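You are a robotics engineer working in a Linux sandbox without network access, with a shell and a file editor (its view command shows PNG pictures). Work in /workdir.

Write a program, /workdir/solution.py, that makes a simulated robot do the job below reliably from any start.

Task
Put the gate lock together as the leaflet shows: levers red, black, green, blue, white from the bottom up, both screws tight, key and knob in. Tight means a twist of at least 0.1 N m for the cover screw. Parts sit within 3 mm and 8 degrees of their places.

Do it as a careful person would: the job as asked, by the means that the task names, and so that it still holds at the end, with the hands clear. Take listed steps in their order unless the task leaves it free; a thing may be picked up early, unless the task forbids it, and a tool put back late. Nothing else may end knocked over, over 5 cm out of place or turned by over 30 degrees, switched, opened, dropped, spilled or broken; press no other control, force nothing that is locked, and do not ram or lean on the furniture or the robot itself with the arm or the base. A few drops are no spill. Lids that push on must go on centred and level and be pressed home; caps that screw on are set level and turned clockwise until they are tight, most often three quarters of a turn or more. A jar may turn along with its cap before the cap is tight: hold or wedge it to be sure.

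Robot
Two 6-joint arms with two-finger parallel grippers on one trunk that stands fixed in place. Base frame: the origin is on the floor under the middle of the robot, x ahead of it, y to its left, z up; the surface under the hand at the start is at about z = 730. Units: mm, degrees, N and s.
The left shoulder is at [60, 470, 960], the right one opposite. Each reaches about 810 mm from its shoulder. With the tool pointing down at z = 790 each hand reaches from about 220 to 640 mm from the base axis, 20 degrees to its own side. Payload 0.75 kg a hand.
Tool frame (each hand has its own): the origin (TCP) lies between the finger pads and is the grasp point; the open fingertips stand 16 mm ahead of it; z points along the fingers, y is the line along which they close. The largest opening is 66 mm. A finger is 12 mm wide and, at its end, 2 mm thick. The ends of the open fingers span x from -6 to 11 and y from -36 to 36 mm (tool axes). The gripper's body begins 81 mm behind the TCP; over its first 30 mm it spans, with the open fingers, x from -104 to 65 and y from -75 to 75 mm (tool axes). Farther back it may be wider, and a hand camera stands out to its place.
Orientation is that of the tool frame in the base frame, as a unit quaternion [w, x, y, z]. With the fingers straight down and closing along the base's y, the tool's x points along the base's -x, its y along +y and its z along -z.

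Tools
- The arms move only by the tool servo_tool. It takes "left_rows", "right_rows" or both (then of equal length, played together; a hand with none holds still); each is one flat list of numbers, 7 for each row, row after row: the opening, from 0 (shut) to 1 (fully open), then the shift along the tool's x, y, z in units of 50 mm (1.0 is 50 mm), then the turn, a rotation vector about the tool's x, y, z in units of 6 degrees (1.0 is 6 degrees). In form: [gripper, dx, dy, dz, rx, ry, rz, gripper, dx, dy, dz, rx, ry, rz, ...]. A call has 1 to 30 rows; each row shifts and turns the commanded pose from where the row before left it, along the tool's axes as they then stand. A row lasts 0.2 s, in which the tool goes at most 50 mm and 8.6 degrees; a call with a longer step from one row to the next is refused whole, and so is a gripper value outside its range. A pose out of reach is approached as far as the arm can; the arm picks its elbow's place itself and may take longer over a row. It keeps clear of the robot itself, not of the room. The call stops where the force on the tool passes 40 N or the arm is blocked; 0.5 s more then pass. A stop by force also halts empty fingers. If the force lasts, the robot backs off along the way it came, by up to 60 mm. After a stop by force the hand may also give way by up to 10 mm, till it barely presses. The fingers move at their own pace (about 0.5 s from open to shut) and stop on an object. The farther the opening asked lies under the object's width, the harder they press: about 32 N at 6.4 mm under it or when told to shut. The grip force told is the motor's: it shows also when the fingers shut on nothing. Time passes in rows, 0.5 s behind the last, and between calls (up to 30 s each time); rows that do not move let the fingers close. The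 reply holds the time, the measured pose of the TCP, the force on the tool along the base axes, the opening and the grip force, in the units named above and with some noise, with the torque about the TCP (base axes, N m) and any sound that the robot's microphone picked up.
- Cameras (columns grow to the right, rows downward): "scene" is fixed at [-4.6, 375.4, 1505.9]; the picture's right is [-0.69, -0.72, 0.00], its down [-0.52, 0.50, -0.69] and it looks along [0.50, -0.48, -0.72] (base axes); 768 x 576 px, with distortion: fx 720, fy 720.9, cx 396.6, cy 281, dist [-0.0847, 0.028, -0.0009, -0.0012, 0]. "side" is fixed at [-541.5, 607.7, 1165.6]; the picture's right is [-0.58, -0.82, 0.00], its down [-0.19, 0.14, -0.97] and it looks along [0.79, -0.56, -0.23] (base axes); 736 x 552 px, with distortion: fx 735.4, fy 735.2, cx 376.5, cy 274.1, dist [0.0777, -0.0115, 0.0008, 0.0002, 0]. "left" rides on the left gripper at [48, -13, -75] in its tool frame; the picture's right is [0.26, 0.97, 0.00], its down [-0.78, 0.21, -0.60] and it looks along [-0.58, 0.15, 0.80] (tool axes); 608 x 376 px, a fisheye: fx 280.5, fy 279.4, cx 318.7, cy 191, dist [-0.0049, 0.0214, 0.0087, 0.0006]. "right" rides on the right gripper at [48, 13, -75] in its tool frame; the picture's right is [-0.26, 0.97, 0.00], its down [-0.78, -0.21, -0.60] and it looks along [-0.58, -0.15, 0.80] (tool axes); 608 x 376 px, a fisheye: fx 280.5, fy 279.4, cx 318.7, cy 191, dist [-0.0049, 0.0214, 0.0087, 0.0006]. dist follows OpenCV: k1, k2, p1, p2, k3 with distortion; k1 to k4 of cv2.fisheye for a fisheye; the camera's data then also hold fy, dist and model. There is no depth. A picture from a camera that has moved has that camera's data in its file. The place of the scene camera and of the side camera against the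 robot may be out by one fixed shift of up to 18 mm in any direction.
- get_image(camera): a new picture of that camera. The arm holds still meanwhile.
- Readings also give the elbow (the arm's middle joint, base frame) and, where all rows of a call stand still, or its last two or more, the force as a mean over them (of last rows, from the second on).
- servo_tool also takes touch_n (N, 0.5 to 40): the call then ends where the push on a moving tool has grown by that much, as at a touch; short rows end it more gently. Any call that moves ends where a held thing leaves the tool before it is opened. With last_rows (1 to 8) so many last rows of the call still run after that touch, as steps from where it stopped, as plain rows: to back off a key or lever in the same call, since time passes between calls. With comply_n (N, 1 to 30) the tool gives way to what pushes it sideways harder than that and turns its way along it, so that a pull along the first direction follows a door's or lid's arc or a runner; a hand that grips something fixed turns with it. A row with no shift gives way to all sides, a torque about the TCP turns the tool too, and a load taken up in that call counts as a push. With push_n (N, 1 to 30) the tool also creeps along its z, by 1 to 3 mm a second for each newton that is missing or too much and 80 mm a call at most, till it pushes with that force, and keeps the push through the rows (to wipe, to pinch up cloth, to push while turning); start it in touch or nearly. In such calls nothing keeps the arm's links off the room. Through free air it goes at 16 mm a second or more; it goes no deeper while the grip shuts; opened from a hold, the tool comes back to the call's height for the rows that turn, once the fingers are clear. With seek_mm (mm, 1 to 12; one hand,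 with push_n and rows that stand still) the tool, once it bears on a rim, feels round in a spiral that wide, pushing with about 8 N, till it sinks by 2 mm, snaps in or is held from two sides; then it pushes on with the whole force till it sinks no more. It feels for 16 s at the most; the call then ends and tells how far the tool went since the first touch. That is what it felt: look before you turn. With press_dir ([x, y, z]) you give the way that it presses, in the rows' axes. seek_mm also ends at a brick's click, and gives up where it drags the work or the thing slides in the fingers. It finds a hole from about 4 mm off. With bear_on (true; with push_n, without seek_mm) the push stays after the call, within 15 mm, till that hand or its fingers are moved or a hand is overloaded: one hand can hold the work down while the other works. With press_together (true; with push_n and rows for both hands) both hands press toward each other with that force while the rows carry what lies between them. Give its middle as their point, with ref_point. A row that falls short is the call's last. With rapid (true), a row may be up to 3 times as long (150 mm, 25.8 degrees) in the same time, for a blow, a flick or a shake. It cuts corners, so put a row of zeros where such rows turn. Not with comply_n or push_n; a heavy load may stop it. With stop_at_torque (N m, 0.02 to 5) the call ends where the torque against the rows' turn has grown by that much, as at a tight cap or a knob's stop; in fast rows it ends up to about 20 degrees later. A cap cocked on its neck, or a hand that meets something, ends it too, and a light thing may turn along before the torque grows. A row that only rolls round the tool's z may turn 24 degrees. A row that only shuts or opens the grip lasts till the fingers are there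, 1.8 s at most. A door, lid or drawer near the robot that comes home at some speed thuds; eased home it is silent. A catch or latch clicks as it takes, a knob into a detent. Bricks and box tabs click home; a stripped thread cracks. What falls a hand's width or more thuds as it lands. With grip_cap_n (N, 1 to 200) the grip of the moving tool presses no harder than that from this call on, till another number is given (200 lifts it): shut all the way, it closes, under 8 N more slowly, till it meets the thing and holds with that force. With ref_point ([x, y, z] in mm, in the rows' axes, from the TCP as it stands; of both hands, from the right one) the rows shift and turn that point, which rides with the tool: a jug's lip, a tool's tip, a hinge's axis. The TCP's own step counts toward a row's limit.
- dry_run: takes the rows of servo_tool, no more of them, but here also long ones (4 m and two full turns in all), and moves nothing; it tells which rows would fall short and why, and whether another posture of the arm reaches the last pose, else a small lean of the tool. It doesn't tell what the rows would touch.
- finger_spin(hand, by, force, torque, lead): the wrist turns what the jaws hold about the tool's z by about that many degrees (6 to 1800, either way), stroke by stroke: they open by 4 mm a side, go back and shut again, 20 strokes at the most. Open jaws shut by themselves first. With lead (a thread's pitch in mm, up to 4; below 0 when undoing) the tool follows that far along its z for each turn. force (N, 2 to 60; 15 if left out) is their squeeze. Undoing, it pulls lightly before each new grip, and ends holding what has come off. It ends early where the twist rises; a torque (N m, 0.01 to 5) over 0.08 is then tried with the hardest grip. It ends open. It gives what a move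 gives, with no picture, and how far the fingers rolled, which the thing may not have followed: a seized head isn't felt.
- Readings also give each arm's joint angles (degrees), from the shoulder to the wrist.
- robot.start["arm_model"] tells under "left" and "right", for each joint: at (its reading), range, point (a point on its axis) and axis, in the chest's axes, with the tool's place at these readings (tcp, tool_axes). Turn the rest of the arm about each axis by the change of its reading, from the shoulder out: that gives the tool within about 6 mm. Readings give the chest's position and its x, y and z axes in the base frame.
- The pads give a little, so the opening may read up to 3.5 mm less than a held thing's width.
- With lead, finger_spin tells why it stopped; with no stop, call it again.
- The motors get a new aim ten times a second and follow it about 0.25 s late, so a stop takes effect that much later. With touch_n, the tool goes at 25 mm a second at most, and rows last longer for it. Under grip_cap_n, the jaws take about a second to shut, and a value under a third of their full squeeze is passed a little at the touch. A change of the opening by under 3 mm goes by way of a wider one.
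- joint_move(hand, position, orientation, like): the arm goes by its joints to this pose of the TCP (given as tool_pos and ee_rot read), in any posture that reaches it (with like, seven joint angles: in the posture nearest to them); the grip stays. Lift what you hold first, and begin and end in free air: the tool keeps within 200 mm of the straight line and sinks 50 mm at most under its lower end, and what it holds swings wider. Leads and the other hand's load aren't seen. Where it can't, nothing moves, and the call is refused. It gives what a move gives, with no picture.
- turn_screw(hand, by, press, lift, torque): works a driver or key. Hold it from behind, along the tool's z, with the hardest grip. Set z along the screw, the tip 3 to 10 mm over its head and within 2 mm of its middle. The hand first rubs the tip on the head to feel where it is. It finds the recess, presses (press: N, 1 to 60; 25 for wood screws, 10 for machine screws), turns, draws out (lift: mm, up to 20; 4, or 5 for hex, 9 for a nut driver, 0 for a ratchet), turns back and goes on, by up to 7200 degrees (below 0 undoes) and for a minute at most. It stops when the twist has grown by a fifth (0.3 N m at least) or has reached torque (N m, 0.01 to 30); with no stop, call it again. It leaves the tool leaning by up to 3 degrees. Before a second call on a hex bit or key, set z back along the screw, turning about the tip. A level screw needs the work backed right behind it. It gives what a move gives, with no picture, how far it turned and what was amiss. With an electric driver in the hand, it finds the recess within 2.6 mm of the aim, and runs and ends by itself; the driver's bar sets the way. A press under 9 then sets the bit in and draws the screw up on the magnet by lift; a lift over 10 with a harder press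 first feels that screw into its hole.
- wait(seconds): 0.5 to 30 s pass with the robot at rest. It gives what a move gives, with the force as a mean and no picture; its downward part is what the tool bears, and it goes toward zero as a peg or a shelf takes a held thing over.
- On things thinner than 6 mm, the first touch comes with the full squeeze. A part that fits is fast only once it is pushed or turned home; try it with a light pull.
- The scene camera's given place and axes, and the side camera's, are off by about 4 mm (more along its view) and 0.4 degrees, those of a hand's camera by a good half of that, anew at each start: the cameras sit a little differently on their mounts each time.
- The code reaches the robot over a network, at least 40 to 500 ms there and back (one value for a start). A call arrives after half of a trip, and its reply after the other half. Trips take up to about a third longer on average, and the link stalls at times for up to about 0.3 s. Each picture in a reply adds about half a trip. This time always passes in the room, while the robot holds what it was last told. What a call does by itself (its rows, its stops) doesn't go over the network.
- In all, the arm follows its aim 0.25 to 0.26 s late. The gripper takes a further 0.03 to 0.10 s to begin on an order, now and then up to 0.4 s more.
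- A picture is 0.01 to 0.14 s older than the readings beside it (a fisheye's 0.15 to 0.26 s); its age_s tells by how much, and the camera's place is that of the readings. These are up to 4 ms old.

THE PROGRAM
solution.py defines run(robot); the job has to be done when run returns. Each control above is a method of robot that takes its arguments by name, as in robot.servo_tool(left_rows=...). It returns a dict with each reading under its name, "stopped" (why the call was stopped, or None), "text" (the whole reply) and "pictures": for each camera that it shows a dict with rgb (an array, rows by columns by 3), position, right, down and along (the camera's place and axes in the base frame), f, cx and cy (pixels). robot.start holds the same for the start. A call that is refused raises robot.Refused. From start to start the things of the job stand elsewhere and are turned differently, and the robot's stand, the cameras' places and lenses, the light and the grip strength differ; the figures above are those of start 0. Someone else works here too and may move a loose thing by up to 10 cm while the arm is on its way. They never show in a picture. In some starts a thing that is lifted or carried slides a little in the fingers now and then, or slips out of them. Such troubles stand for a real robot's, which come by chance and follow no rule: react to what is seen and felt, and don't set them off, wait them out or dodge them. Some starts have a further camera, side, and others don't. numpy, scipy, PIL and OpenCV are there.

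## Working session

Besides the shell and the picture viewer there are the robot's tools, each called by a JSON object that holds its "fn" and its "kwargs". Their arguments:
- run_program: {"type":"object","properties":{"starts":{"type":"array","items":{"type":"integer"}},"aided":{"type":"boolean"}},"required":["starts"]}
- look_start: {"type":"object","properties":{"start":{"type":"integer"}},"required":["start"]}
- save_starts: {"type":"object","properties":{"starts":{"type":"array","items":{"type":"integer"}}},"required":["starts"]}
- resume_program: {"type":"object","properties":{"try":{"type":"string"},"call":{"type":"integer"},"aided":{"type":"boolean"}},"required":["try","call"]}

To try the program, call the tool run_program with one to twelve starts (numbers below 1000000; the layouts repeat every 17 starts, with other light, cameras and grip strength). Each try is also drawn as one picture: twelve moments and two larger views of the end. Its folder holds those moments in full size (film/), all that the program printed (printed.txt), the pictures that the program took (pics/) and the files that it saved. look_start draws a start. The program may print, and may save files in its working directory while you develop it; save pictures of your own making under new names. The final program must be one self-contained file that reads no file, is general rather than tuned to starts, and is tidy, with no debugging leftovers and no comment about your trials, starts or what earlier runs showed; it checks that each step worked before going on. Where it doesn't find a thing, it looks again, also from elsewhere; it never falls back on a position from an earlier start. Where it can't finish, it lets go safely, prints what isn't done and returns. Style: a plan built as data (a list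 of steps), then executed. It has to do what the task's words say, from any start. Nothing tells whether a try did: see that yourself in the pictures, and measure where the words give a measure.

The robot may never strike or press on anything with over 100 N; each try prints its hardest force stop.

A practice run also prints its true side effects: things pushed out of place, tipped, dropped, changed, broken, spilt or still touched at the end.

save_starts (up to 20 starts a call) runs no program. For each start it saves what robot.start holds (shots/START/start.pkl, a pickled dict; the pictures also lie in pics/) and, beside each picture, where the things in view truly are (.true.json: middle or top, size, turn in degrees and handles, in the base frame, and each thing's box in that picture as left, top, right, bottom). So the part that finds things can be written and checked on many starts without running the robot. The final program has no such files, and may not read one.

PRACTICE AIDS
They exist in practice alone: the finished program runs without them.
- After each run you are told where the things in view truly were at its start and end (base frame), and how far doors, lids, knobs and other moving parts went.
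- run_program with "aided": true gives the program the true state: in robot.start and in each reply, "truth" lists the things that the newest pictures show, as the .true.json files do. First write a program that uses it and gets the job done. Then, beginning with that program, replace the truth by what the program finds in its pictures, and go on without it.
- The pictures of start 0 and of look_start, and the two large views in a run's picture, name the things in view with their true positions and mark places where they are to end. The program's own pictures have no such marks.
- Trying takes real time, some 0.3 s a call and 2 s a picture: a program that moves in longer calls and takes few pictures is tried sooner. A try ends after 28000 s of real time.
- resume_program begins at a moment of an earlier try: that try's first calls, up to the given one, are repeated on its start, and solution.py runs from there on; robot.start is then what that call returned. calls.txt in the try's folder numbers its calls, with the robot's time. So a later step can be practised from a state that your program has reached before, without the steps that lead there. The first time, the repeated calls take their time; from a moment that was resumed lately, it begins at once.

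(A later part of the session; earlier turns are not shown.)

```bash
cd /workdir; cat src/30_vision.py src/50_arm.py
```

```text
# ---------------------------------------------------------------- pictures and edge fitting

TRUST = 0.15    # the weight of a pixel's length of edge; it is low as the errors along an edge go together


def sample(image, pixels):
    pixels = pixels.astype(np.float32)
    return cv2.remap(image, pixels[..., 0], pixels[..., 1], cv2.INTER_LINEAR, borderMode=cv2.BORDER_REPLICATE)


class Picture:
    """A fisheye picture from a hand, with the arm's state when it was taken."""

    def __init__(self, arm, data):
        self.arm, self.q, self.width = arm, arm.q.copy(), arm.width
        self.data, self.rgb = data, data["rgb"]
        self.focal, self.centre = np.array([data["f"], data["fy"]]), np.array([data["cx"], data["cy"]])
        self.distortion = data["dist"]
        self.image = cv2.GaussianBlur(np.sqrt(self.rgb.astype(np.float32) + 6) * 16, (0, 0), 0.6)
        self.responses = self.materials = None
        self.update()

    def update(self):
        """Take over the arm's newest calibration."""
        self.tool = self.arm.true_pose(self.q)
        self.pose = self.tool @ self.arm.mount
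        self.eye = self.pose[:3, 3]

    def project(self, points):
        local = (points - self.eye) @ self.pose[:3, :3]
        radius = np.hypot(local[..., 0], local[..., 1]) + 1e-9
        theta = np.arctan2(radius, local[..., 2])
        t, (k1, k2, k3, k4) = theta * theta, self.distortion
        scale = theta * (1 + t * (k1 + t * (k2 + t * (k3 + t * k4)))) / radius
        return local[..., :2] * scale[..., None] * self.focal + self.centre

    def rays(self, pixels):
        flat = (pixels - self.centre) / self.focal
        radius = np.linalg.norm(flat, axis=-1) + 1e-9
        grid = np.linspace(0, 1.4, 60)
        theta = np.interp(radius, grid * np.polyval([*self.distortion[::-1], 1], grid * grid), grid)
        local = np.concatenate([flat * (np.sin(theta) / radius)[..., None], np.cos(theta)[..., None]], -1)
        return local @ self.pose[:3, :3].T

    def inside(self, pixels):
        height, width = self.rgb.shape[:2]
        u, v = pixels[..., 0], pixels[..., 1]
        return (u > 3) & (u < width - 4) & (v > 3) & (v < height - 4) & (np.hypot(u - width / 2, v - height / 2) < 295)

    def fingers(self):
        return finger_shadows(self.tool, self.width)

    def hidden(self, points, solids):
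        """Which points lie behind one of the (shape, pose) pairs."""
        covered = np.zeros(len(points), bool)
        for shape, pose in solids:
            eye, local = apply(inv(pose), self.eye), apply(inv(pose), points)
            rays, middle = unit(local - eye), shape.middle - eye
            near = ~covered & (np.linalg.norm(np.cross(rays, middle), axis=1) < shape.radius)
            if near.any():
                covered[near] = shape.hides(eye, local[near])
        return covered

    def outline(self, shape, pose, solids):
        """The visible edge points of a shape: in space, in the picture, their normals and their weights."""
        index = shape.seen_edges(apply(inv(pose), self.eye))
        index = index[(shape.lengths[index] > 0) & self.inside(self.project(apply(pose, shape.points[index])))]
        index = index[~self.hidden(apply(pose, shape.points[index]), solids)]
        points = apply(pose, shape.points[index])
        pixels = self.project(points)
        along = (self.project(points + 0.1 * shape.tangents[index] @ pose[:3, :3].T) - pixels) * 10
        weights = np.minimum(np.linalg.norm(along, axis=1) * shape.lengths[index], 4)
        return points, pixels, unit(along)[:, ::-1] * (1, -1), weights

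    def gradients(self, points, pivot):
        """How the points move in the picture with a twist about the pivot: n x 2 x 6."""
        pixels = self.project(points)
        moves = np.stack([(self.project(points + 0.01 * axis) - pixels) * 100 for axis in pivot[:3, :3].T], -1)
        return np.concatenate([moves, np.radians(np.cross(apply(inv(pivot), points)[:, None], moves))], -1)

    def nearest_edges(self, pixels, normals, reach):
        """For each point, how far along its normal the likeliest edge lies, and how clear it is."""
        steps = np.arange(-reach - 1.5, reach + 1.51, 0.5)
        lines = pixels[:, None] + normals[:, None] * steps[:, None]
        along = normals[:, None, ::-1] * (1, -1)
        profile = sum(sample(self.image, lines + k * along) for k in (-1, 0, 1)) / 3
        slope = np.linalg.norm(profile[:, 2:] - profile[:, :-2], axis=2) / math.sqrt(3)
        before, here, after, steps = slope[:, :-2], slope[:, 1:-1], slope[:, 2:], steps[2:-2]
        peak = (here >= after) & (here > before) & (here > 1.25)
        best = (peak * (here / (here + 5)) ** 2 * np.exp(-0.5 * (steps / (0.6 * reach)) ** 2)).argmax(1)
        at = np.arange(len(pixels)), best
        a, b, c = before[at], here[at], after[at]
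        return steps[best] + 0.5 * np.clip(0.5 * (a - c) / (a - 2 * b + c - 1e-6), -1, 1), peak[at] * b * b / (b * b + 6)

    def edge_response(self, level):
        """Edge strength (0 to 255) in twelve directions, spread widely (level 0) to not at all (level 2)."""
        if self.responses is None:
            gx, gy = (cv2.Sobel(self.image, cv2.CV_32F, *d, scale=1 / 8) for d in ((1, 0), (0, 1)))
            mean = np.full((1, 3), 1 / 3)
            cos, sin = cv2.transform(gx * gx - gy * gy, mean), cv2.transform(2 * gx * gy, mean)
            size = cv2.magnitude(cos, sin) + 1e-6
            maps = [(255 * np.maximum(cos * math.cos(a) + sin * math.sin(a), 0) ** 2 / (size * (size + 9))).astype(np.uint8)
                    for a in np.arange(12) * np.pi / 6]
            self.responses = [np.stack([cv2.GaussianBlur(cv2.dilate(m, np.ones((r + 1, r + 1))), (0, 0), 0.5 + r / 2)
                                        for m in maps]) for r in (4, 2, 0)]
        return self.responses[level]


@dataclass
class Fit:
    pose: np.ndarray
    length: float = 1.0             # of the model's visible edges, in pixels
    support: float = 0.0            # the part of that length which the pictures bear out
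    information: np.ndarray = None  # about the shape's own axes

    @property
    def score(self):
        return self.support / self.length


@dataclass
class Guess:
    """A shape at a pose that may be off by sigma (mm, degrees) in the pivot's axes."""
    shape: Shape
    pose: np.ndarray
    pivot: np.ndarray
    sigma: tuple
    solids: list = field(default_factory=list)
    behind_fingers: bool = True

    def moved(self, x):
        return self.pivot @ twist(x) @ inv(self.pivot) @ self.pose

    def outline(self, picture, x):
        solids = self.solids + (picture.fingers() if self.behind_fingers else [])
        return picture.outline(self.shape, self.moved(x), solids)

    def refine(self, pictures, x=np.zeros(6), reaches=(4, 3, 2, 2)):
        """Pull the model's edges onto the nearest ones in the pictures."""
        prior = np.diag(1 / np.array(self.sigma, float) ** 2)
        for reach in reaches:
            rows = []
            for picture in pictures:
                points, pixels, normals, lengths = self.outline(picture, x)
                if len(points) >= 8:
                    pivot = frame(self.pivot[:3, :3], apply(self.pivot, x[:3]))
                    slopes = np.einsum("nk,nkj->nj", normals, picture.gradients(points, pivot))
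                    rows.append((slopes, lengths, *picture.nearest_edges(pixels, normals, reach)))
            if not rows:
                return Fit(self.pose)
            slopes, lengths, offsets, clarity = map(np.concatenate, zip(*rows))
            step = np.zeros(6)
            for width in (0.7, 0.45, 0.3):
                misfit = (offsets - slopes @ step) / (width * reach)
                weights = TRUST * clarity * lengths * (2 / reach / (1 + misfit**2)) ** 2
                information = slopes.T @ (slopes * weights[:, None])
                step = np.linalg.solve(information + prior, slopes.T @ (weights * offsets) - prior @ x)
            x = np.r_[x[:3] + step[:3], untwist(twist(step) @ twist(x))[3:]]
        support = clarity * lengths @ np.exp(-0.5 * ((offsets - slopes @ step) / 0.6) ** 2)
        carry = adjoint(inv(pivot) @ self.moved(x))
        return Fit(self.moved(x), lengths.sum(), support, carry.T @ information @ carry)

    def search(self, pictures, tries=2000, keep=3):
        """Try many poses around the guess against the edge maps, and refine the best few."""
        random, sigma = np.random.default_rng(0), np.array(self.sigma, float)
        views, metric = [], np.zeros((6, 6))
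        for picture in pictures:
            points, pixels, normals, lengths = self.outline(picture, np.zeros(6))
            if len(points) >= 8:
                some = random.permutation(len(points))[:max(60, 160 // len(pictures))]
                moves, normals = picture.gradients(points[some], self.pivot), normals[some]
                direction = np.round(np.arctan2(normals[:, 1], normals[:, 0]) * 12 / np.pi).astype(int) % 12
                views.append((picture, pixels[some] + 0.5, moves, direction, lengths[some] * len(points) / len(some)))
                slopes = np.einsum("nk,nkj->nj", normals, moves)
                metric += slopes.T @ slopes / len(some)
        if not views:
            return Fit(self.pose)
        metric /= len(views)

        def rate(xs, level):
            total = 0
            for picture, pixels, moves, direction, lengths in views:
                response = picture.edge_response(level)
                u, v = (np.clip(pixels[:, k] + xs @ moves[:, k].T, 0, response.shape[2 - k] - 1).astype(int)
                        for k in (0, 1))
                total = total + response[direction, v, u] @ lengths / 255
            return total / sum(view[4].sum() for view in views) - 0.004 * ((xs / sigma) ** 2).sum(1)

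        xs = random.normal(size=(tries, 6)) * sigma
        xs[0] = 0
        xs = xs[np.argsort(-rate(xs, 0))[:40]]
        for level, spread in ((0, 3), (0, 2), (1, 1.5), (1, 1), (2, 0.6)):
            scatter = np.linalg.cholesky(np.linalg.inv(metric * 3 / spread**2 + np.diag(2 / sigma**2)))
            near = xs[:, None] + random.normal(size=(len(xs), 40, 6)) @ scatter.T
            near[:, 0] = xs
            rates = rate(near.reshape(-1, 6), level).reshape(len(xs), -1)
            xs = near[np.arange(len(xs)), rates.argmax(1)][np.argsort(-rates.max(1))]
        distinct = []
        for x in xs:
            if all((x - other) @ metric @ (x - other) > 2 for other in distinct):
                distinct.append(x)
        return max((self.refine(pictures, x) for x in distinct[:keep]), key=lambda fit: fit.score)

    def search_twice(self, picture, wider, margin=0.03):
        """The fit near the guess, unless a wider search finds a clearly better one; few edges tell less."""
        near = self.search([picture])
        far = replace(self, sigma=np.hypot(self.sigma, wider)).search([picture])
        better = far.score > near.score + margin + 16 / (far.support + 1) and far.support > near.support
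        return far if better else near


# ---------------------------------------------------------------- the arms

OPENING = 66.0
FINGERTIP = shift(3.8, 0, 16)      # the middle of the fingers' end edges, in the tool's axes
PADS = np.array([3.8, 0, 4])       # where the pads meet the screwdriver's handle
LIFTING_LIMIT = 1.58        # under a greater load the shoulder can hold and lower, but not lift
STILL = np.array([0.04, 0.03, 0.06, 0.06, 0.03, 0.1])      # smaller turns of the joints aren't attempted
# Unknown errors of an arm: joint zeros, give under load, the hand's seat and the shoulder's place.
ERROR_SIGMA = np.r_[1.5, 1.5, 1.5, 3, 3, 3, 0.01, 0.6, 0.6, 1, 1, 0.01, 0.4, 0.4, 0.4, 0.2, 0.2, 0.2, 2, 2, 3]


NO_PAYLOAD = 0.0, (0, 0, 0)


def joint_twists(hand, q, payload=NO_PAYLOAD):
    """The twist that a degree of each joint gives (6 x 6, base axes), and the load that each bears.

    The payload is a mass in kg and its place in the tool's axes.
    """
    frames = joint_frames(hand, q)
    axes = np.array([f[:3, k] for f, k in zip(frames, JOINT_AXES)])
    places = np.array([f[:3, 3] for f in frames[:6]])
    masses = ((1, 0.35, places[2]), (3, 0.35, places[4]), (5, 0.8, apply(frames[6], (0, 0, -120))),
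              (5, payload[0], apply(frames[6], payload[1])))
    levers = sum(mass * (np.arange(6) <= last)[:, None] * (place - places) for last, mass, place in masses)
    load = (levers[:, 0] * axes[:, 1] - levers[:, 1] * axes[:, 0]) / 600
    return np.r_[np.radians(np.cross(places, axes)).T, axes.T], load


class Lag:
    """A Kalman filter for how far the soft joints trail their aim.

    Its state: each joint's friction and sag, and the twist by which the robot's own aim lies off ours.
    """
    FRICTION = np.array([0.15, 0.21, 0.15, 0.11, 0.18, 0.1])
    LOADED_FRICTION = np.array([0.0, 0.57, 0.45, 0.4, 0.45, 0.0])
    SAG = np.array([0.0, 1.25, 0.7, 1.0, 1.0, 0.0])
    JITTER = np.repeat([0.35, 0.12], 3)

    def __init__(self, hand):
        self.hand, self.payload = hand, NO_PAYLOAD
        self.state = np.r_[np.ones(6), -self.SAG, np.zeros(6)]
        self.covariance = np.diag(np.repeat([0.15, 0.15, 0], 6) ** 2)

    def terms(self, q, direction):
        twists, load = joint_twists(self.hand, q, self.payload)
        friction = direction * (self.FRICTION + self.LOADED_FRICTION * np.abs(load))
        steady = np.linalg.solve(twists.T @ twists + 1e-3 * np.eye(6), twists.T)
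        return np.c_[np.diag(friction), np.diag(load), steady]

    def predict(self, q, direction):
        return np.clip(self.terms(q, direction) @ self.state, -5, 5)

    def take_up(self, payload):
        self.covariance[:12, :12] += np.eye(12) * (0.15 * (payload[0] - self.payload[0])) ** 2
        self.payload = payload

    def lose_aim(self, q):
        """The robot's aim is only known to within the joints' friction."""
        spread = joint_twists(self.hand, q)[0] * (0.15, 0.4, 0.3, 0.1, 0.15, 0.1)
        self.covariance[12:], self.covariance[:, 12:] = 0, 0
        self.covariance[12:, 12:] = spread @ spread.T

    def wander(self, pose, sigma):
        spread = adjoint(pose) * sigma
        self.covariance[12:, 12:] += spread @ spread.T

    def learn(self, q, direction, lag):
        """From the joints that were meant to move. Returns the twist by which our aim is to be set right."""
        terms, lag = self.terms(q, direction)[direction != 0], lag[direction != 0]
        jitter = terms[:, 12:] @ adjoint(forward(self.hand, q)) * self.JITTER
        spread = self.covariance @ terms.T
        gain = spread @ np.linalg.inv(terms @ spread + jitter @ jitter.T + 0.03**2 * np.eye(len(terms)))
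        self.state += gain @ np.clip(lag - terms @ self.state, -3, 3)
        self.covariance -= gain @ spread.T
        self.covariance = (self.covariance + self.covariance.T) / 2
        offset, self.state[12:] = self.state[12:].copy(), 0
        return twist(-offset)


class Arm:
    """One arm. Joint angles are as the readings tell them; poses are true ones, after calibration."""

    def __init__(self, robot, hand):
        self.robot, self.hand = robot, hand
        self.errors = np.zeros(len(ERROR_SIGMA))
        self.read(robot.start)
        self.given_mount = inv(forward(hand, self.q)) @ self.camera_pose(robot.start["pictures"][hand])
        self.mount = self.given_mount
        self.opening, self.held, self.held_width, self.as_gripped = OPENING, None, 0, None
        self.table_colour = None
        self.lag = Lag(hand)
        self.guess_aim()
        self.first_picture = Picture(self, robot.start["pictures"][hand])

    @staticmethod
    def camera_pose(data):
        axes = Rotation.from_matrix(np.array([data["right"], data["down"], data["along"]]).T)
        return frame(axes.as_matrix(), data["position"])

    def read(self, reply):
        """The joint readings are coarse; the tool's position refines them."""
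        q = np.delete(reply[self.hand + "_joint angles"], 2) * JOINT_SIGNS[self.hand]
        pose = forward(self.hand, q)
        slopes = (adjoint(shift(*-pose[:3, 3])) @ joint_twists(self.hand, q)[0])[:3]
        misfit = np.array(reply[self.hand + "_tool_pos"]) - pose[:3, 3]
        self.q = q + slopes.T @ np.linalg.solve(slopes @ slopes.T + 2 * np.eye(3), misfit)
        self.width = reply[self.hand + "_width"]
        self.force = np.array(reply[self.hand + "_force"])
        self.twist = -np.dot(reply[self.hand + "_wrist_torque"], pose[:3, 2])
        self.reply = reply

    def look(self):
        """A picture is older than its readings, so the arm first gets time to come to rest."""
        time.sleep(0.4)
        data = self.robot.get_image(camera=self.hand)["pictures"][self.hand]
        self.q = inverse(self.hand, self.camera_pose(data) @ inv(self.given_mount))
        return Picture(self, data)

    def true_pose(self, q):
        e = self.errors
        bent = q + e[:6] + e[6:12] * joint_twists(self.hand, q)[1]
        return shift(*e[18:]) @ forward(self.hand, bent) @ twist(e[12:18])

    def error_twists(self, q):
        """The twist of the tool that each of the errors gives, in base axes."""
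        twists, load = joint_twists(self.hand, q)
        return np.c_[twists, twists * load, adjoint(self.true_pose(q)), np.eye(6)[:, :3]]

    @property
    def pose(self):
        return self.true_pose(self.q)

    def joints(self, pose):
        e = self.errors
        bent = inverse(self.hand, shift(*-e[18:]) @ pose @ inv(twist(e[12:18])))
        return bent - e[:6] - e[6:12] * joint_twists(self.hand, bent - e[:6])[1]

    def load(self, pose, payload):
        return joint_twists(self.hand, self.joints(pose), payload)[1][1]

    def offset_to(self, pose):
        return pose[:3, 3] - self.pose[:3, 3]

    def aim_for(self, q):
        return q + self.lag.predict(q, self.direction)

    def guess_aim(self):
        """At the start and after a stop the arm has sunk from its aim until friction holds it."""
        self.direction = np.array([0, 0.9, 0.6, 0, 0, 0])
        self.lag.lose_aim(self.q)
        self.aim = self.aim_for(self.q)

    def row_count(self, start, goal, pace=49):
        step = untwist(inv(forward(self.hand, start)) @ forward(self.hand, goal))
        return step, max(1, math.ceil(max(np.linalg.norm(step[:3]) / pace, np.linalg.norm(step[3:]) / 8.5)))

    def rows_to(self, aim):
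        step, count = self.row_count(self.aim, aim)
        if count > 1:
            return [row for part in np.linspace(self.aim, aim, count + 1)[1:] for row in self.rows_to(part)]
        self.aim = aim
        self.lag.wander(forward(self.hand, aim), np.repeat([math.hypot(0.27, np.linalg.norm(step[:3]) / 90), 0.04], 3))
        return [np.r_[step[:3] / 50, step[3:] / 6]]

    def play(self, rows, **options):
        """Returns why the robot stopped, or None."""
        for k in range(0, len(rows), 30):
            flat = [float(value) for row in rows[k:k + 30] for value in (self.opening / OPENING, *row)]
            self.read(self.robot.servo_tool(**{self.hand + "_rows": flat}, **options))
            stopped = self.reply["stopped"]
            if stopped:
                break
        else:
            stopped = "the arm didn't follow" if np.abs(self.aim - self.q).max() > 12 else None
        if stopped:
            self.guess_aim()
        return stopped

    def send(self, aims, rest=0, **options):
        return self.play([row for aim in aims for row in self.rows_to(aim)] + [np.zeros(6)] * rest, **options)

    def roll(self, degrees, pace=24, rest=0, **options):
        """Turn only the last joint."""
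        count = math.ceil(abs(degrees) / pace)
        self.aim = self.aim + np.eye(6)[5] * degrees
        self.lag.wander(self.pose, np.repeat([0.27, 0.04], 3) * math.sqrt(count))
        return self.play([np.eye(6)[5] * degrees / count / 6] * count + [np.zeros(6)] * rest, **options)

    def follow(self, path, pace=45, rest=0, free=True):
        """Go through joint angles at pace mm a row, taking up each joint's friction where it turns back.

        A move through free air also teaches how the joints lag.
        """
        q, aims, run = self.q, [], np.zeros(6)
        for goal in path:
            change = goal - q
            self.direction = np.sign(change) * (np.abs(change) > STILL)
            run = np.where(run * change > 0, run, 0) + change
            count = self.row_count(q, goal, pace)[1]
            aims += list(np.linspace(self.aim_for(q), self.aim_for(goal), count + 1)[1:])
            q = goal
        stopped = self.send(aims, rest)
        miss = np.linalg.norm((forward(self.hand, q) - forward(self.hand, self.q))[:3, 3])
        straining = self.direction[1] < 0 and self.load(self.pose, self.lag.payload) > LIFTING_LIMIT - 0.06
        if not stopped and (miss < 1.8 or free and not straining):
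            stuck = (run + self.q - q) * self.direction < 0.03
            correction = self.lag.learn(self.q, self.direction, self.aim - self.q + 0.08 * stuck * self.direction)
            self.aim = inverse(self.hand, correction @ forward(self.hand, self.aim))
        return stopped

    def line(self, *poses, **options):
        """Move along straight lines through the poses."""
        path, here = [], self.pose
        for pose in poses:
            step = untwist(inv(here) @ pose)
            count = max(1, math.ceil(np.linalg.norm(step[:3]) / 44))
            path += [self.joints(here @ twist(step * k / count)) for k in range(1, count + 1)]
            here = pose
        return self.follow(path, **options)

    def hold(self, thing, width=0):
        self.held, self.held_width, self.as_gripped = thing, width, thing and thing.local
        self.lag.take_up(NO_PAYLOAD if thing is None else thing.payload(thing.local))

    def grip(self, opening):
        self.opening = float(np.clip(opening, 0, OPENING))
        return self.send([], rest=1)


class Glide:
    """A way straight down for a point of the tool. A slight tilt fades out on it, so that no joint comes to stick."""
    BRISK = np.array([0.2, 0.3, 0.7, 0.5, 0.7])     # the least turns that the joints follow well
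    RATE, TOP = 0.18, 22                            # degrees of tilt for each mm of height, up to this height

    def __init__(self, arm, goal, pivot=FINGERTIP):
        self.arm, self.pivot = arm, pivot[:3, 3]

        def briskness(tilt):
            self.tilt = tilt
            low, high, top = (arm.joints(self.above(goal, height)) for height in (0, 5, self.TOP))
            change = (low - high)[:5] / self.BRISK
            return min(change[1], *np.abs(change)) + min(0, *top - JOINT_LOW, *JOINT_HIGH - top)

        self.tilt = max(circle(0, 0, self.RATE, 16), key=briskness)

    def above(self, goal, height):
        point, tilt = apply(goal, self.pivot), min(height, self.TOP) * self.tilt
        return shift(*point + height * UP) @ twist(np.r_[0, 0, 0, tilt, 0]) @ shift(*-point) @ goal

    def offset(self, goal):
        return apply(goal, self.pivot) - apply(self.arm.pose, self.pivot)
```

```bash
cd /workdir; cat src/55_calibration.py src/60_parts.py src/65_finding.py
```

```text
# ---------------------------------------------------------------- calibration

UNEXPLAINED = np.array([0.3, 0.3, 0.3, 0.2, 0.2, 0.2])   # what the arm's model leaves over, at the tool


def seat_camera(arm, pictures):
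    """Find where the camera sits on the hand: the open fingers are what stays dark in all its pictures."""
    picture = Picture(arm, dict(pictures[0].data, rgb=np.max([picture.rgb for picture in pictures], 0)))
    guess = Guess(finger_pair(picture.width), picture.tool, picture.pose, (3, 3, 3, 0.2, 0.2, 0.2), behind_fingers=False)
    fits = [guess.refine([picture], np.r_[start, 0, 0, 0], (16, 12, 8, 5, 3, 2, 2))
            for start in itertools.product((-4.5, 0, 4.5), repeat=3)]
    arm.mount = inv(max(fits, key=lambda fit: fit.score).pose) @ picture.pose


@dataclass(eq=False)
class Landmark:
    """A thing while it lies level at a known height and isn't moved."""
    pose: np.ndarray


class Calibration:
    """Least squares over all sightings of landmarks, for the arms' errors and the landmarks' places."""

    def __init__(self, arms):
        self.arms, self.sightings = list(arms), []
        self.covariance = np.diag(np.tile(ERROR_SIGMA, len(self.arms)) ** 2)

    def columns(self, arm):
        return np.arange(len(ERROR_SIGMA)) + self.arms.index(arm) * len(ERROR_SIGMA)

    def doubt(self, picture, pose):
        """How far off a thing at this pose may seem in the picture, in its own axes."""
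        slopes = adjoint(inv(pose)) @ picture.arm.error_twists(picture.q)
        columns = self.columns(picture.arm)
        return np.sqrt(np.diag(slopes @ self.covariance[np.ix_(columns, columns)] @ slopes.T)
                       + adjoint(inv(pose) @ picture.tool) ** 2 @ UNEXPLAINED**2)

    def add(self, picture, landmark, fit):
        seen, information = inv(picture.tool) @ fit.pose, fit.information / 4
        carry = adjoint(seen)
        slack = carry.T @ np.diag(UNEXPLAINED**-2) @ carry
        weight = information - information @ np.linalg.solve(information + slack, information)
        self.sightings.append((picture.arm, picture.q, landmark, seen, weight))

    def solve(self, rounds=2):
        landmarks = list(dict.fromkeys(sighting[2] for sighting in self.sightings))
        count, level = len(self.covariance), [0, 1, 5]
        prior = np.r_[np.tile(ERROR_SIGMA, len(self.arms)) ** -2, np.full(3 * len(landmarks), 1e-4)]
        for _ in range(rounds):
            errors = np.concatenate([arm.errors for arm in self.arms] + [np.zeros(3 * len(landmarks))])
            rows = []
            for arm, q, landmark, seen, weight in self.sightings:
                back = inv(landmark.pose)
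                rows.append((np.r_[self.columns(arm), count + 3 * landmarks.index(landmark) + np.arange(3)],
                             np.c_[adjoint(back) @ arm.error_twists(q), -np.eye(6)[:, level]],
                             untwist(back @ arm.true_pose(q) @ seen), weight))
            step = None
            for _ in range(4):
                normal, gradient = np.diag(prior), prior * errors
                for columns, slopes, misfit, weight in rows:
                    left = np.zeros(6) if step is None else misfit + slopes @ step[columns]
                    weighted = slopes.T @ weight / (1 + left @ weight @ left / 12)
                    normal[np.ix_(columns, columns)] += weighted @ slopes
                    gradient[columns] += weighted @ misfit
                step = -np.linalg.solve(normal, gradient)
            for arm in self.arms:
                arm.errors = arm.errors + step[self.columns(arm)]
            for landmark, (x, y, yaw) in zip(landmarks, step[count:].reshape(-1, 3)):
                landmark.pose = landmark.pose @ shift(x, y) @ turn("z", yaw)
        self.covariance = np.linalg.inv(normal)[:count, :count]


# ---------------------------------------------------------------- parts and how to hold them

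ANY_TURN = tuple(range(0, 360, 15))
LEANS = (-20, -10, 0, 7, 14, 21, 28, 35, 42, 49, 56)


@dataclass(eq=False)
class Grasp:
    pose: np.ndarray    # of the tool, in the part's axes
    width: float
    cost: float = 0
    leeway: float = 0   # how much of the usual margins may be given up


def grasps(point, width, azimuths=(0, 180), leans=LEANS, depth=0, floor=0.0, best=5, cost=0):
    """Fingertips at a depth past a point of the part; at azimuth 0 they close along y and lean toward x."""
    x, y, z = point
    return [Grasp(shift(x, y, max(z, floor + 5 * abs(math.sin(math.radians(lean))))) @ turn("z", azimuth)
                  @ turn("y", -lean) @ DOWN @ shift(z=depth) @ inv(FINGERTIP), width,
                  cost + (abs(lean - best) / 25) ** 3)
            for azimuth in azimuths for lean in leans]


@dataclass(eq=False)
class Thing:
    name: str
    shape: Shape
    grasps: list = field(default_factory=list)
    turns: tuple = (0,)             # turns about its z that leave it the same
    rests: tuple = (frame(),)       # how it may stand on the table or on its stand
    wobble: tuple = 0               # how far from such a rest it may be
    nearly_round: bool = False      # its turn shows only from close by
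    plainness: float = 1.0          # how well its edges show, against those of other things
    mass: float = 0.0
    centre: tuple = (0, 0, 0)       # of its mass
    stand: object = None            # the thing that it may stick in
    holder: object = None           # the arm or the thing that carries it
    local: np.ndarray = None        # its pose on the holder, else in the base frame
    landmark: Landmark = None
    last_seen: np.ndarray = None    # where it was when it was lost
    misses: list = field(default_factory=list)      # the poses where a close look didn't bear it out
    home: np.ndarray = None         # where it was found
    turned: float = 0               # how far it was screwed in
    fitted: list = field(default_factory=list)      # the parts that were seated in it

    @property
    def pose(self):
        """None while it isn't known."""
        if self.holder is None:
            return self.local
        carrier = self.holder.pose
        return None if carrier is None else carrier @ self.local

    def put(self, pose, holder=None):
        self.holder = holder
        self.local = pose if holder is None else inv(holder.pose) @ pose

    def lose(self):
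        if self.pose is not None:
            self.last_seen = apply(self.pose, self.shape.middle)
        self.holder = self.local = self.landmark = None

    def pieces(self, pose):
        """The corners and the kind of each of its pieces, and of those of the parts in it."""
        return ([(apply(pose, rings.reshape(-1, 3)), kind) for rings, kind in self.shape.pieces]
                + [piece for part in self.fitted for piece in part.pieces(pose @ part.local)])

    def carries(self, other):
        return other is self or isinstance(other.holder, Thing) and self.carries(other.holder)

    def distance(self, a, b):
        return np.linalg.norm((apply(a, self.shape.middle) - apply(b, self.shape.middle))[:2])

    def ruled_out(self, pose):
        return sum(self.distance(pose, miss) < 10 for miss in self.misses) > 1

    def alike(self, a, b):
        """Whether two poses differ by less than a fit can make up for."""
        points = self.shape.corners
        return any(np.abs(apply(a, points) - apply(b @ turn("z", degrees), points)).max() < 8 + self.shape.radius / 8
                   for degrees in self.turns)

    def payload(self, in_hand):
        return self.mass, apply(in_hand, self.centre)


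DRIVER_BY_NECK = [Grasp(turn("x", roll) @ grasp.pose, grasp.width, grasp.cost) for roll in range(0, 360, 30)
                  for grasp in grasps((-16, 0, 0), 24.8, leans=(-20, 0, 20), depth=12, floor=-5, best=0)]
DRIVER_FROM_BEHIND = [Grasp(shift(-68) @ turn("x", roll) @ turn("y", 90), 32) for roll in range(0, 360, 30)]
LEVERS = {"red": (5.9, -2), "black": (1.4, -7), "green": (4.4, -4), "blue": (2.8, -8), "white": (7.3, -3)}


def lock_parts():
    """Everything that is looked for, the most striking first."""
    wall_grasps = [grasp for x in (-40, -20, 20, 40) for y in (-58, 58)
                   for grasp in grasps((x, y, 19), 4, leans=LEANS[:7])]
    lever_grasps = (grasps((12, 0, -1), 30, floor=-0.8)
                    + grasps((9.5, -3, 0), 41.1, (90, 270), LEANS[:-3], floor=-0.8, cost=2))
    key_grasps = grasps((0, 0, 68), 5.8, (90, 270), depth=-9, best=15) + grasps((0, 0, 68), 35.7, depth=4, cost=3)
    on_stand, block = (shift(z=14), frame()), Thing("key block", KEY_BLOCK, turns=(0, 180))
    return [
        Thing("case", CASE, wall_grasps),
        *(Thing(colour + " lever", lever(colour, *form), lever_grasps, rests=on_stand, mass=0.05, centre=(25, 0, 2))
          for colour, form in LEVERS.items()),
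        Thing("cover", COVER, grasps((-18, 32, 4.5), 32, (210, 30), LEANS[:7], floor=3.4), rests=on_stand,
              wobble=(0, 0, 4, 4, 4, 0), mass=0.45),
        Thing("bolt", BOLT, grasps((27.5, 0, 17), 25), mass=0.33, centre=(35, 0, 10)),
        Thing("latch", LATCH, grasps((37, 0, 17), 17.5), mass=0.2, centre=(17, 0, 9)),
        Thing("knob", KNOB, grasps((0, 0, 57), 46, range(0, 90, 15), depth=5, best=28), (0, 90, 180, 270),
              wobble=(0, 0, 4, 3, 3, 0), nearly_round=True, mass=0.3, centre=(0, 0, 55)),
        Thing("screwdriver", DRIVER, grasps((-66, 0, 0), 32, leans=range(-35, 36, 7), depth=12, best=0),
              rests=(DRIVER_REST,), wobble=(0, 0, 1, 0, 1, 0), plainness=0.7, mass=0.1, centre=(-30, 0, 0)),
        block,
        Thing("key", KEY, key_grasps, rests=(), wobble=(0, 0, 1, 2, 2, 0), mass=0.05, centre=(0, 0, 40), stand=block),
        Thing("follower", FOLLOWER, grasps((0, 0, 19), 20.4, ANY_TURN), nearly_round=True, mass=0.06),
        Thing("ring", RING, grasps((0, 0, 4), 18.4, (0,), floor=1.5), ANY_TURN),
        *(Thing(name, SCREW, grasps((0, 0, 21.5), 11, (0,), depth=6, best=10), ANY_TURN, plainness=0.6)
          for name in ("first screw", "second screw"))]


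@functools.cache
def hand_points(width):
    """Points on the fingers and the gripper's body, for clearances."""
    tip, root = finger_pieces(1)[0][0][::-1]
    outline = [np.r_[ring, (ring + np.roll(ring, 1, 0))[1::2] / 2] for ring in (tip, root)]
    finger = np.concatenate([outline[0] + (outline[1] - outline[0]) * d / 73
                             for d in (0, 3, 6, 9, 12, 16, 20, 25, 31, 38, 48, 60, 73)]) + (0, width / 2, 0)
    rail = itertools.product((-24, 24), range(-75, 76, 15), (-78,))
    cameras = [(x, y, z) for x, z in ((40, -80), (55, -73), (66, -85), (-45, -88), (-75, -108), (-112, -98))
               for y in (-26, -13, 0, 13, 26)]
    wrist = itertools.product((-30, 30), (-30, 0, 30), (-110, -140, -170, -200))
    return np.r_[finger, finger * (1, -1, 1), [*rail, *cameras, *wrist]]


# ---------------------------------------------------------------- finding things by their colours

CELL = 2
MAP_CORNER, MAP_SIZE = np.array([160, -720]), np.array([304, 592])


def colours(picture):
    """Logarithms of the brightness, and of red and blue against green."""
    red, green, blue = cv2.split(np.log(cv2.GaussianBlur(picture.rgb.astype(np.float32), (0, 0), 0.6) + 4))
    return cv2.merge([green, red - green, blue - green])


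def table_colour(pictures):
    """The commonest colour in the middle of the table."""
    points = np.array(list(itertools.product(range(260, 640, 10), range(-520, 330, 10), [TABLE])))
    found = []
    for picture in pictures:
        pixels = picture.project(points)
        pixels = pixels[picture.inside(pixels) & ~picture.hidden(points, picture.fingers())].astype(int)
        found.append(colours(picture)[pixels[:, 1], pixels[:, 0]])
    return np.median(np.concatenate(found), 0)


def materials(picture):
    """How much each pixel looks like each material, from 0 to 255."""
    light, red, blue = cv2.split(colours(picture) - picture.arm.table_colour)
    grey = rescale(blue, 0.06, 0.13) * rescale(blue, 0.5, 0.38) * rescale(red, -0.4, -0.3) * rescale(red, 0.3, 0.15)
    glare = rescale(picture.rgb.min(2).astype(np.float32), 190, 230)
    maps = {
        "anything": np.ones_like(light),
        "table": rescale(np.hypot(red, blue), 0.09, 0.05),
        "wood": rescale(np.hypot(red - 0.08, blue + 0.09), 0.09, 0.05),
        "ground": rescale(np.hypot(red - 0.03, (blue + 0.03) / 1.2), 0.14, 0.09) * (1 - glare),
        "dark": grey * rescale(light, 0.5, 0.1),
        "steel": np.maximum(grey * rescale(light, -1.3, -0.8), glare),
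        "brass": np.maximum(rescale(blue, -0.15, -0.27) * rescale(red, 0.4, 0.3), 0.7 * glare),
        "red": rescale(red, 0.2, 0.35),
        "plastic": rescale(red, 0.2, 0.35),
        "shank": rescale(light, 0, -0.3),
        "green": rescale(red, -0.28, -0.42) * rescale(blue, 0.2, 0.05),
        "blue": rescale(blue, 0.33, 0.45),
        "white": np.maximum(grey, glare) * rescale(light, 0.1, 0.3),
        "black": grey * rescale(light, 0.2, 0)}
    return {name: (255 * value).astype(np.uint8) for name, value in maps.items()}


def clear_pixels(picture, solids):
    """The pixels that show neither the lens's rim nor one of the solids."""
    height, width = picture.rgb.shape[:2]
    clear = picture.inside(np.mgrid[:width, :height].T).astype(np.uint8, order="C")
    for shape, pose in solids:
        for rings, _ in shape.pieces:
            corners = rings.reshape(-1, 3)
            points = apply(pose, (corners[:, None] + corners[::len(corners) // 8 + 1]).reshape(-1, 3) / 2)
            points = np.r_[points, apply(pose, corners)]
            points = points[unit(points - picture.eye) @ picture.pose[:3, 2] > 0.1]
            if len(points):
                cv2.fillConvexPoly(clear, cv2.convexHull(picture.project(points).round().astype(np.int32)), 0)
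    return cv2.erode(clear, np.ones((5, 5)))


def probes(thing, rest):
    """For each material, points on top of a resting thing; and points around it, where the ground should show."""
    half, middle = int(thing.shape.radius) + 12, apply(rest, thing.shape.middle) * (1, 1, 0)
    pieces = sorted(((points - middle, kind) for points, kind in thing.pieces(rest)),
                    key=lambda piece: piece[0][:, 2].max())
    top = np.zeros((2 * half, 2 * half), np.uint8)
    for number, (points, _) in enumerate(pieces, 1):
        cv2.fillConvexPoly(top, cv2.convexHull((points[:, 1::-1] + half).round().astype(np.int32)), number)
    heights = np.array([0] + [points[:, 2].max() - 0.15 * np.ptp(points[:, 2]) for points, _ in pieces])[top]
    ground = "table" if pieces[0][1] == "wood" else "ground"
    kinds = np.array([ground] + [kind for _, kind in pieces])[top]
    heights[top == 0] = np.median(heights[top > 0])
    near = cv2.distanceTransform((top == 0).astype(np.uint8), cv2.DIST_L2, 3) < 8
    random, groups = np.random.default_rng(0), {}
    for kind in sorted(set(kinds.flat) - {"hole", "pit"}):
        margin = 7 if kind == ground else 3
        cells = np.argwhere(cv2.erode((kinds == kind).astype(np.uint8), np.ones((margin, margin))) * near)
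        cells = random.permutation(cells)[:36]
        if len(cells):
            groups[kind] = np.c_[cells - half, heights[tuple(cells.T)]]
    return groups, middle


class TopView:
    """Pictures laid together as seen from above, on planes at any height; the solids are left out."""

    def __init__(self, pictures, solids):
        self.views, self.sums = [], {}
        for picture in pictures:
            picture.materials = picture.materials or materials(picture)
            self.views.append((picture, clear_pixels(picture, solids + picture.fingers())))

    def sum(self, material, height):
        if (material, height) not in self.sums:
            cells = np.mgrid[:MAP_SIZE[0]:8, :MAP_SIZE[1]:8].transpose(1, 2, 0) + 3.5
            points = np.insert(MAP_CORNER + CELL * cells, 2, TABLE + height, axis=2)
            total, size = 0, tuple(MAP_SIZE[::-1])
            for picture, clear in self.views:
                steepness = np.maximum(-unit(points - picture.eye)[..., 2], 0).astype(np.float32)
                total = total + (sample(picture.materials[material] * clear, cv2.resize(picture.project(points), size))
                                 * cv2.resize(steepness**4 / 255, size))
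            self.sums[material, height] = total
        return self.sums[material, height]

    def share(self, material, height, unseen=0.0):
        return (self.sum(material, height) + 0.03 * unseen) / (self.sum("anything", height) + 0.03)

    def match(self, thing, rest, yaws):
        """For each yaw, a map of how well the colours agree with the thing's middle lying in each cell."""
        groups, middle = probes(thing, rest)
        pad, (rows, columns) = int(1.5 * thing.shape.radius + 18) // CELL + 1, MAP_SIZE
        layer = functools.cache(lambda kind, height: np.pad(self.share(kind, height, 0.3), pad))
        for yaw in yaws:
            agreement = 1
            for kind, points in groups.items():
                total = np.zeros(MAP_SIZE, np.float32)
                for i, j, height in np.round(apply(turn("z", yaw), points) / (CELL, CELL, 4)).astype(int):
                    total += layer(kind, 4 * height)[pad + i:pad + i + rows, pad + j:pad + j + columns]
                agreement = agreement * total / len(points)
            yield turn("z", yaw) @ shift(*-middle) @ rest, agreement ** (1 / len(groups))

    def proposals(self, thing):
        """Poses where the colours agree with a thing, each with its agreement, the best first."""
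        found, step = [], yaw_step(thing.shape)
        for rest in thing.rests:
            span = 360 / len(thing.turns) if rest[2, 2] > 0.9 else 360
            for pose, agreement in self.match(thing, rest, np.arange(0, span, step)):
                peaks = np.argwhere((agreement > 0.35) & (agreement == cv2.dilate(agreement, np.ones((9, 9)))))
                found += [(agreement[i, j], shift(*MAP_CORNER + (CELL * i, CELL * j), TABLE) @ pose) for i, j in peaks]
        return sorted(found, key=lambda proposal: -proposal[0])


def yaw_step(shape):
    return np.clip(600 / shape.radius, 5, 15)


def footprints(solids):
    cells = np.zeros(MAP_SIZE, np.uint8)
    for shape, pose in solids:
        corners = np.round((apply(pose, shape.corners)[:, :2] - MAP_CORNER) / CELL).astype(np.int32)
        cv2.fillConvexPoly(cells, cv2.convexHull(corners[:, ::-1].copy()), 1)
    return cells > 0


def gaps(taken):
    """A map of the distance to the nearest taken cell."""
    return CELL * (cv2.distanceTransform((~taken).astype(np.uint8), cv2.DIST_L2, 3).clip(0, 500) - 0.5)


def look_up(cells, points):
    i, j = np.clip(np.round((points[:, :2] - MAP_CORNER) / CELL).astype(int), 0, MAP_SIZE - 1).T
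    return cells[i, j]


class Clutter:
    """Where the table is bare, and what else stands on it: low wooden stands, and higher things such as tools."""
    middle, radius = np.zeros(3), math.inf

    def __init__(self, pictures, solids):
        view = TopView(pictures, solids)
        bare = cv2.medianBlur(np.minimum(view.share("table", 0), view.share("table", 12)), 3) > 0.5
        other = (view.sum("anything", 12) > 0.05) & ~bare & (gaps(footprints(solids)) > 8)
        wooden = cv2.medianBlur(view.share("ground", 12), 5) > 0.5
        _, regions = cv2.connectedComponents(cv2.morphologyEx(other.astype(np.uint8), cv2.MORPH_OPEN, np.ones((2, 2))))
        beyond = np.isin(regions, np.r_[0, regions[0], regions[-1], regions[:, 0], regions[:, -1]])
        self.gaps = {height: gaps(~beyond & cells) for height, cells in ((14, wooden), (32, ~wooden))}
        standing = footprints([(shape, pose) for shape, pose in solids if abs(pose[2, 3] - TABLE) < 2])
        self.bare = bare | (gaps(standing) < 12) & ~other

    def distance(self, points):
        return np.min([np.maximum(look_up(cells, points), points[:, 2] - TABLE - height)
                       for height, cells in self.gaps.items()], 0)
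```

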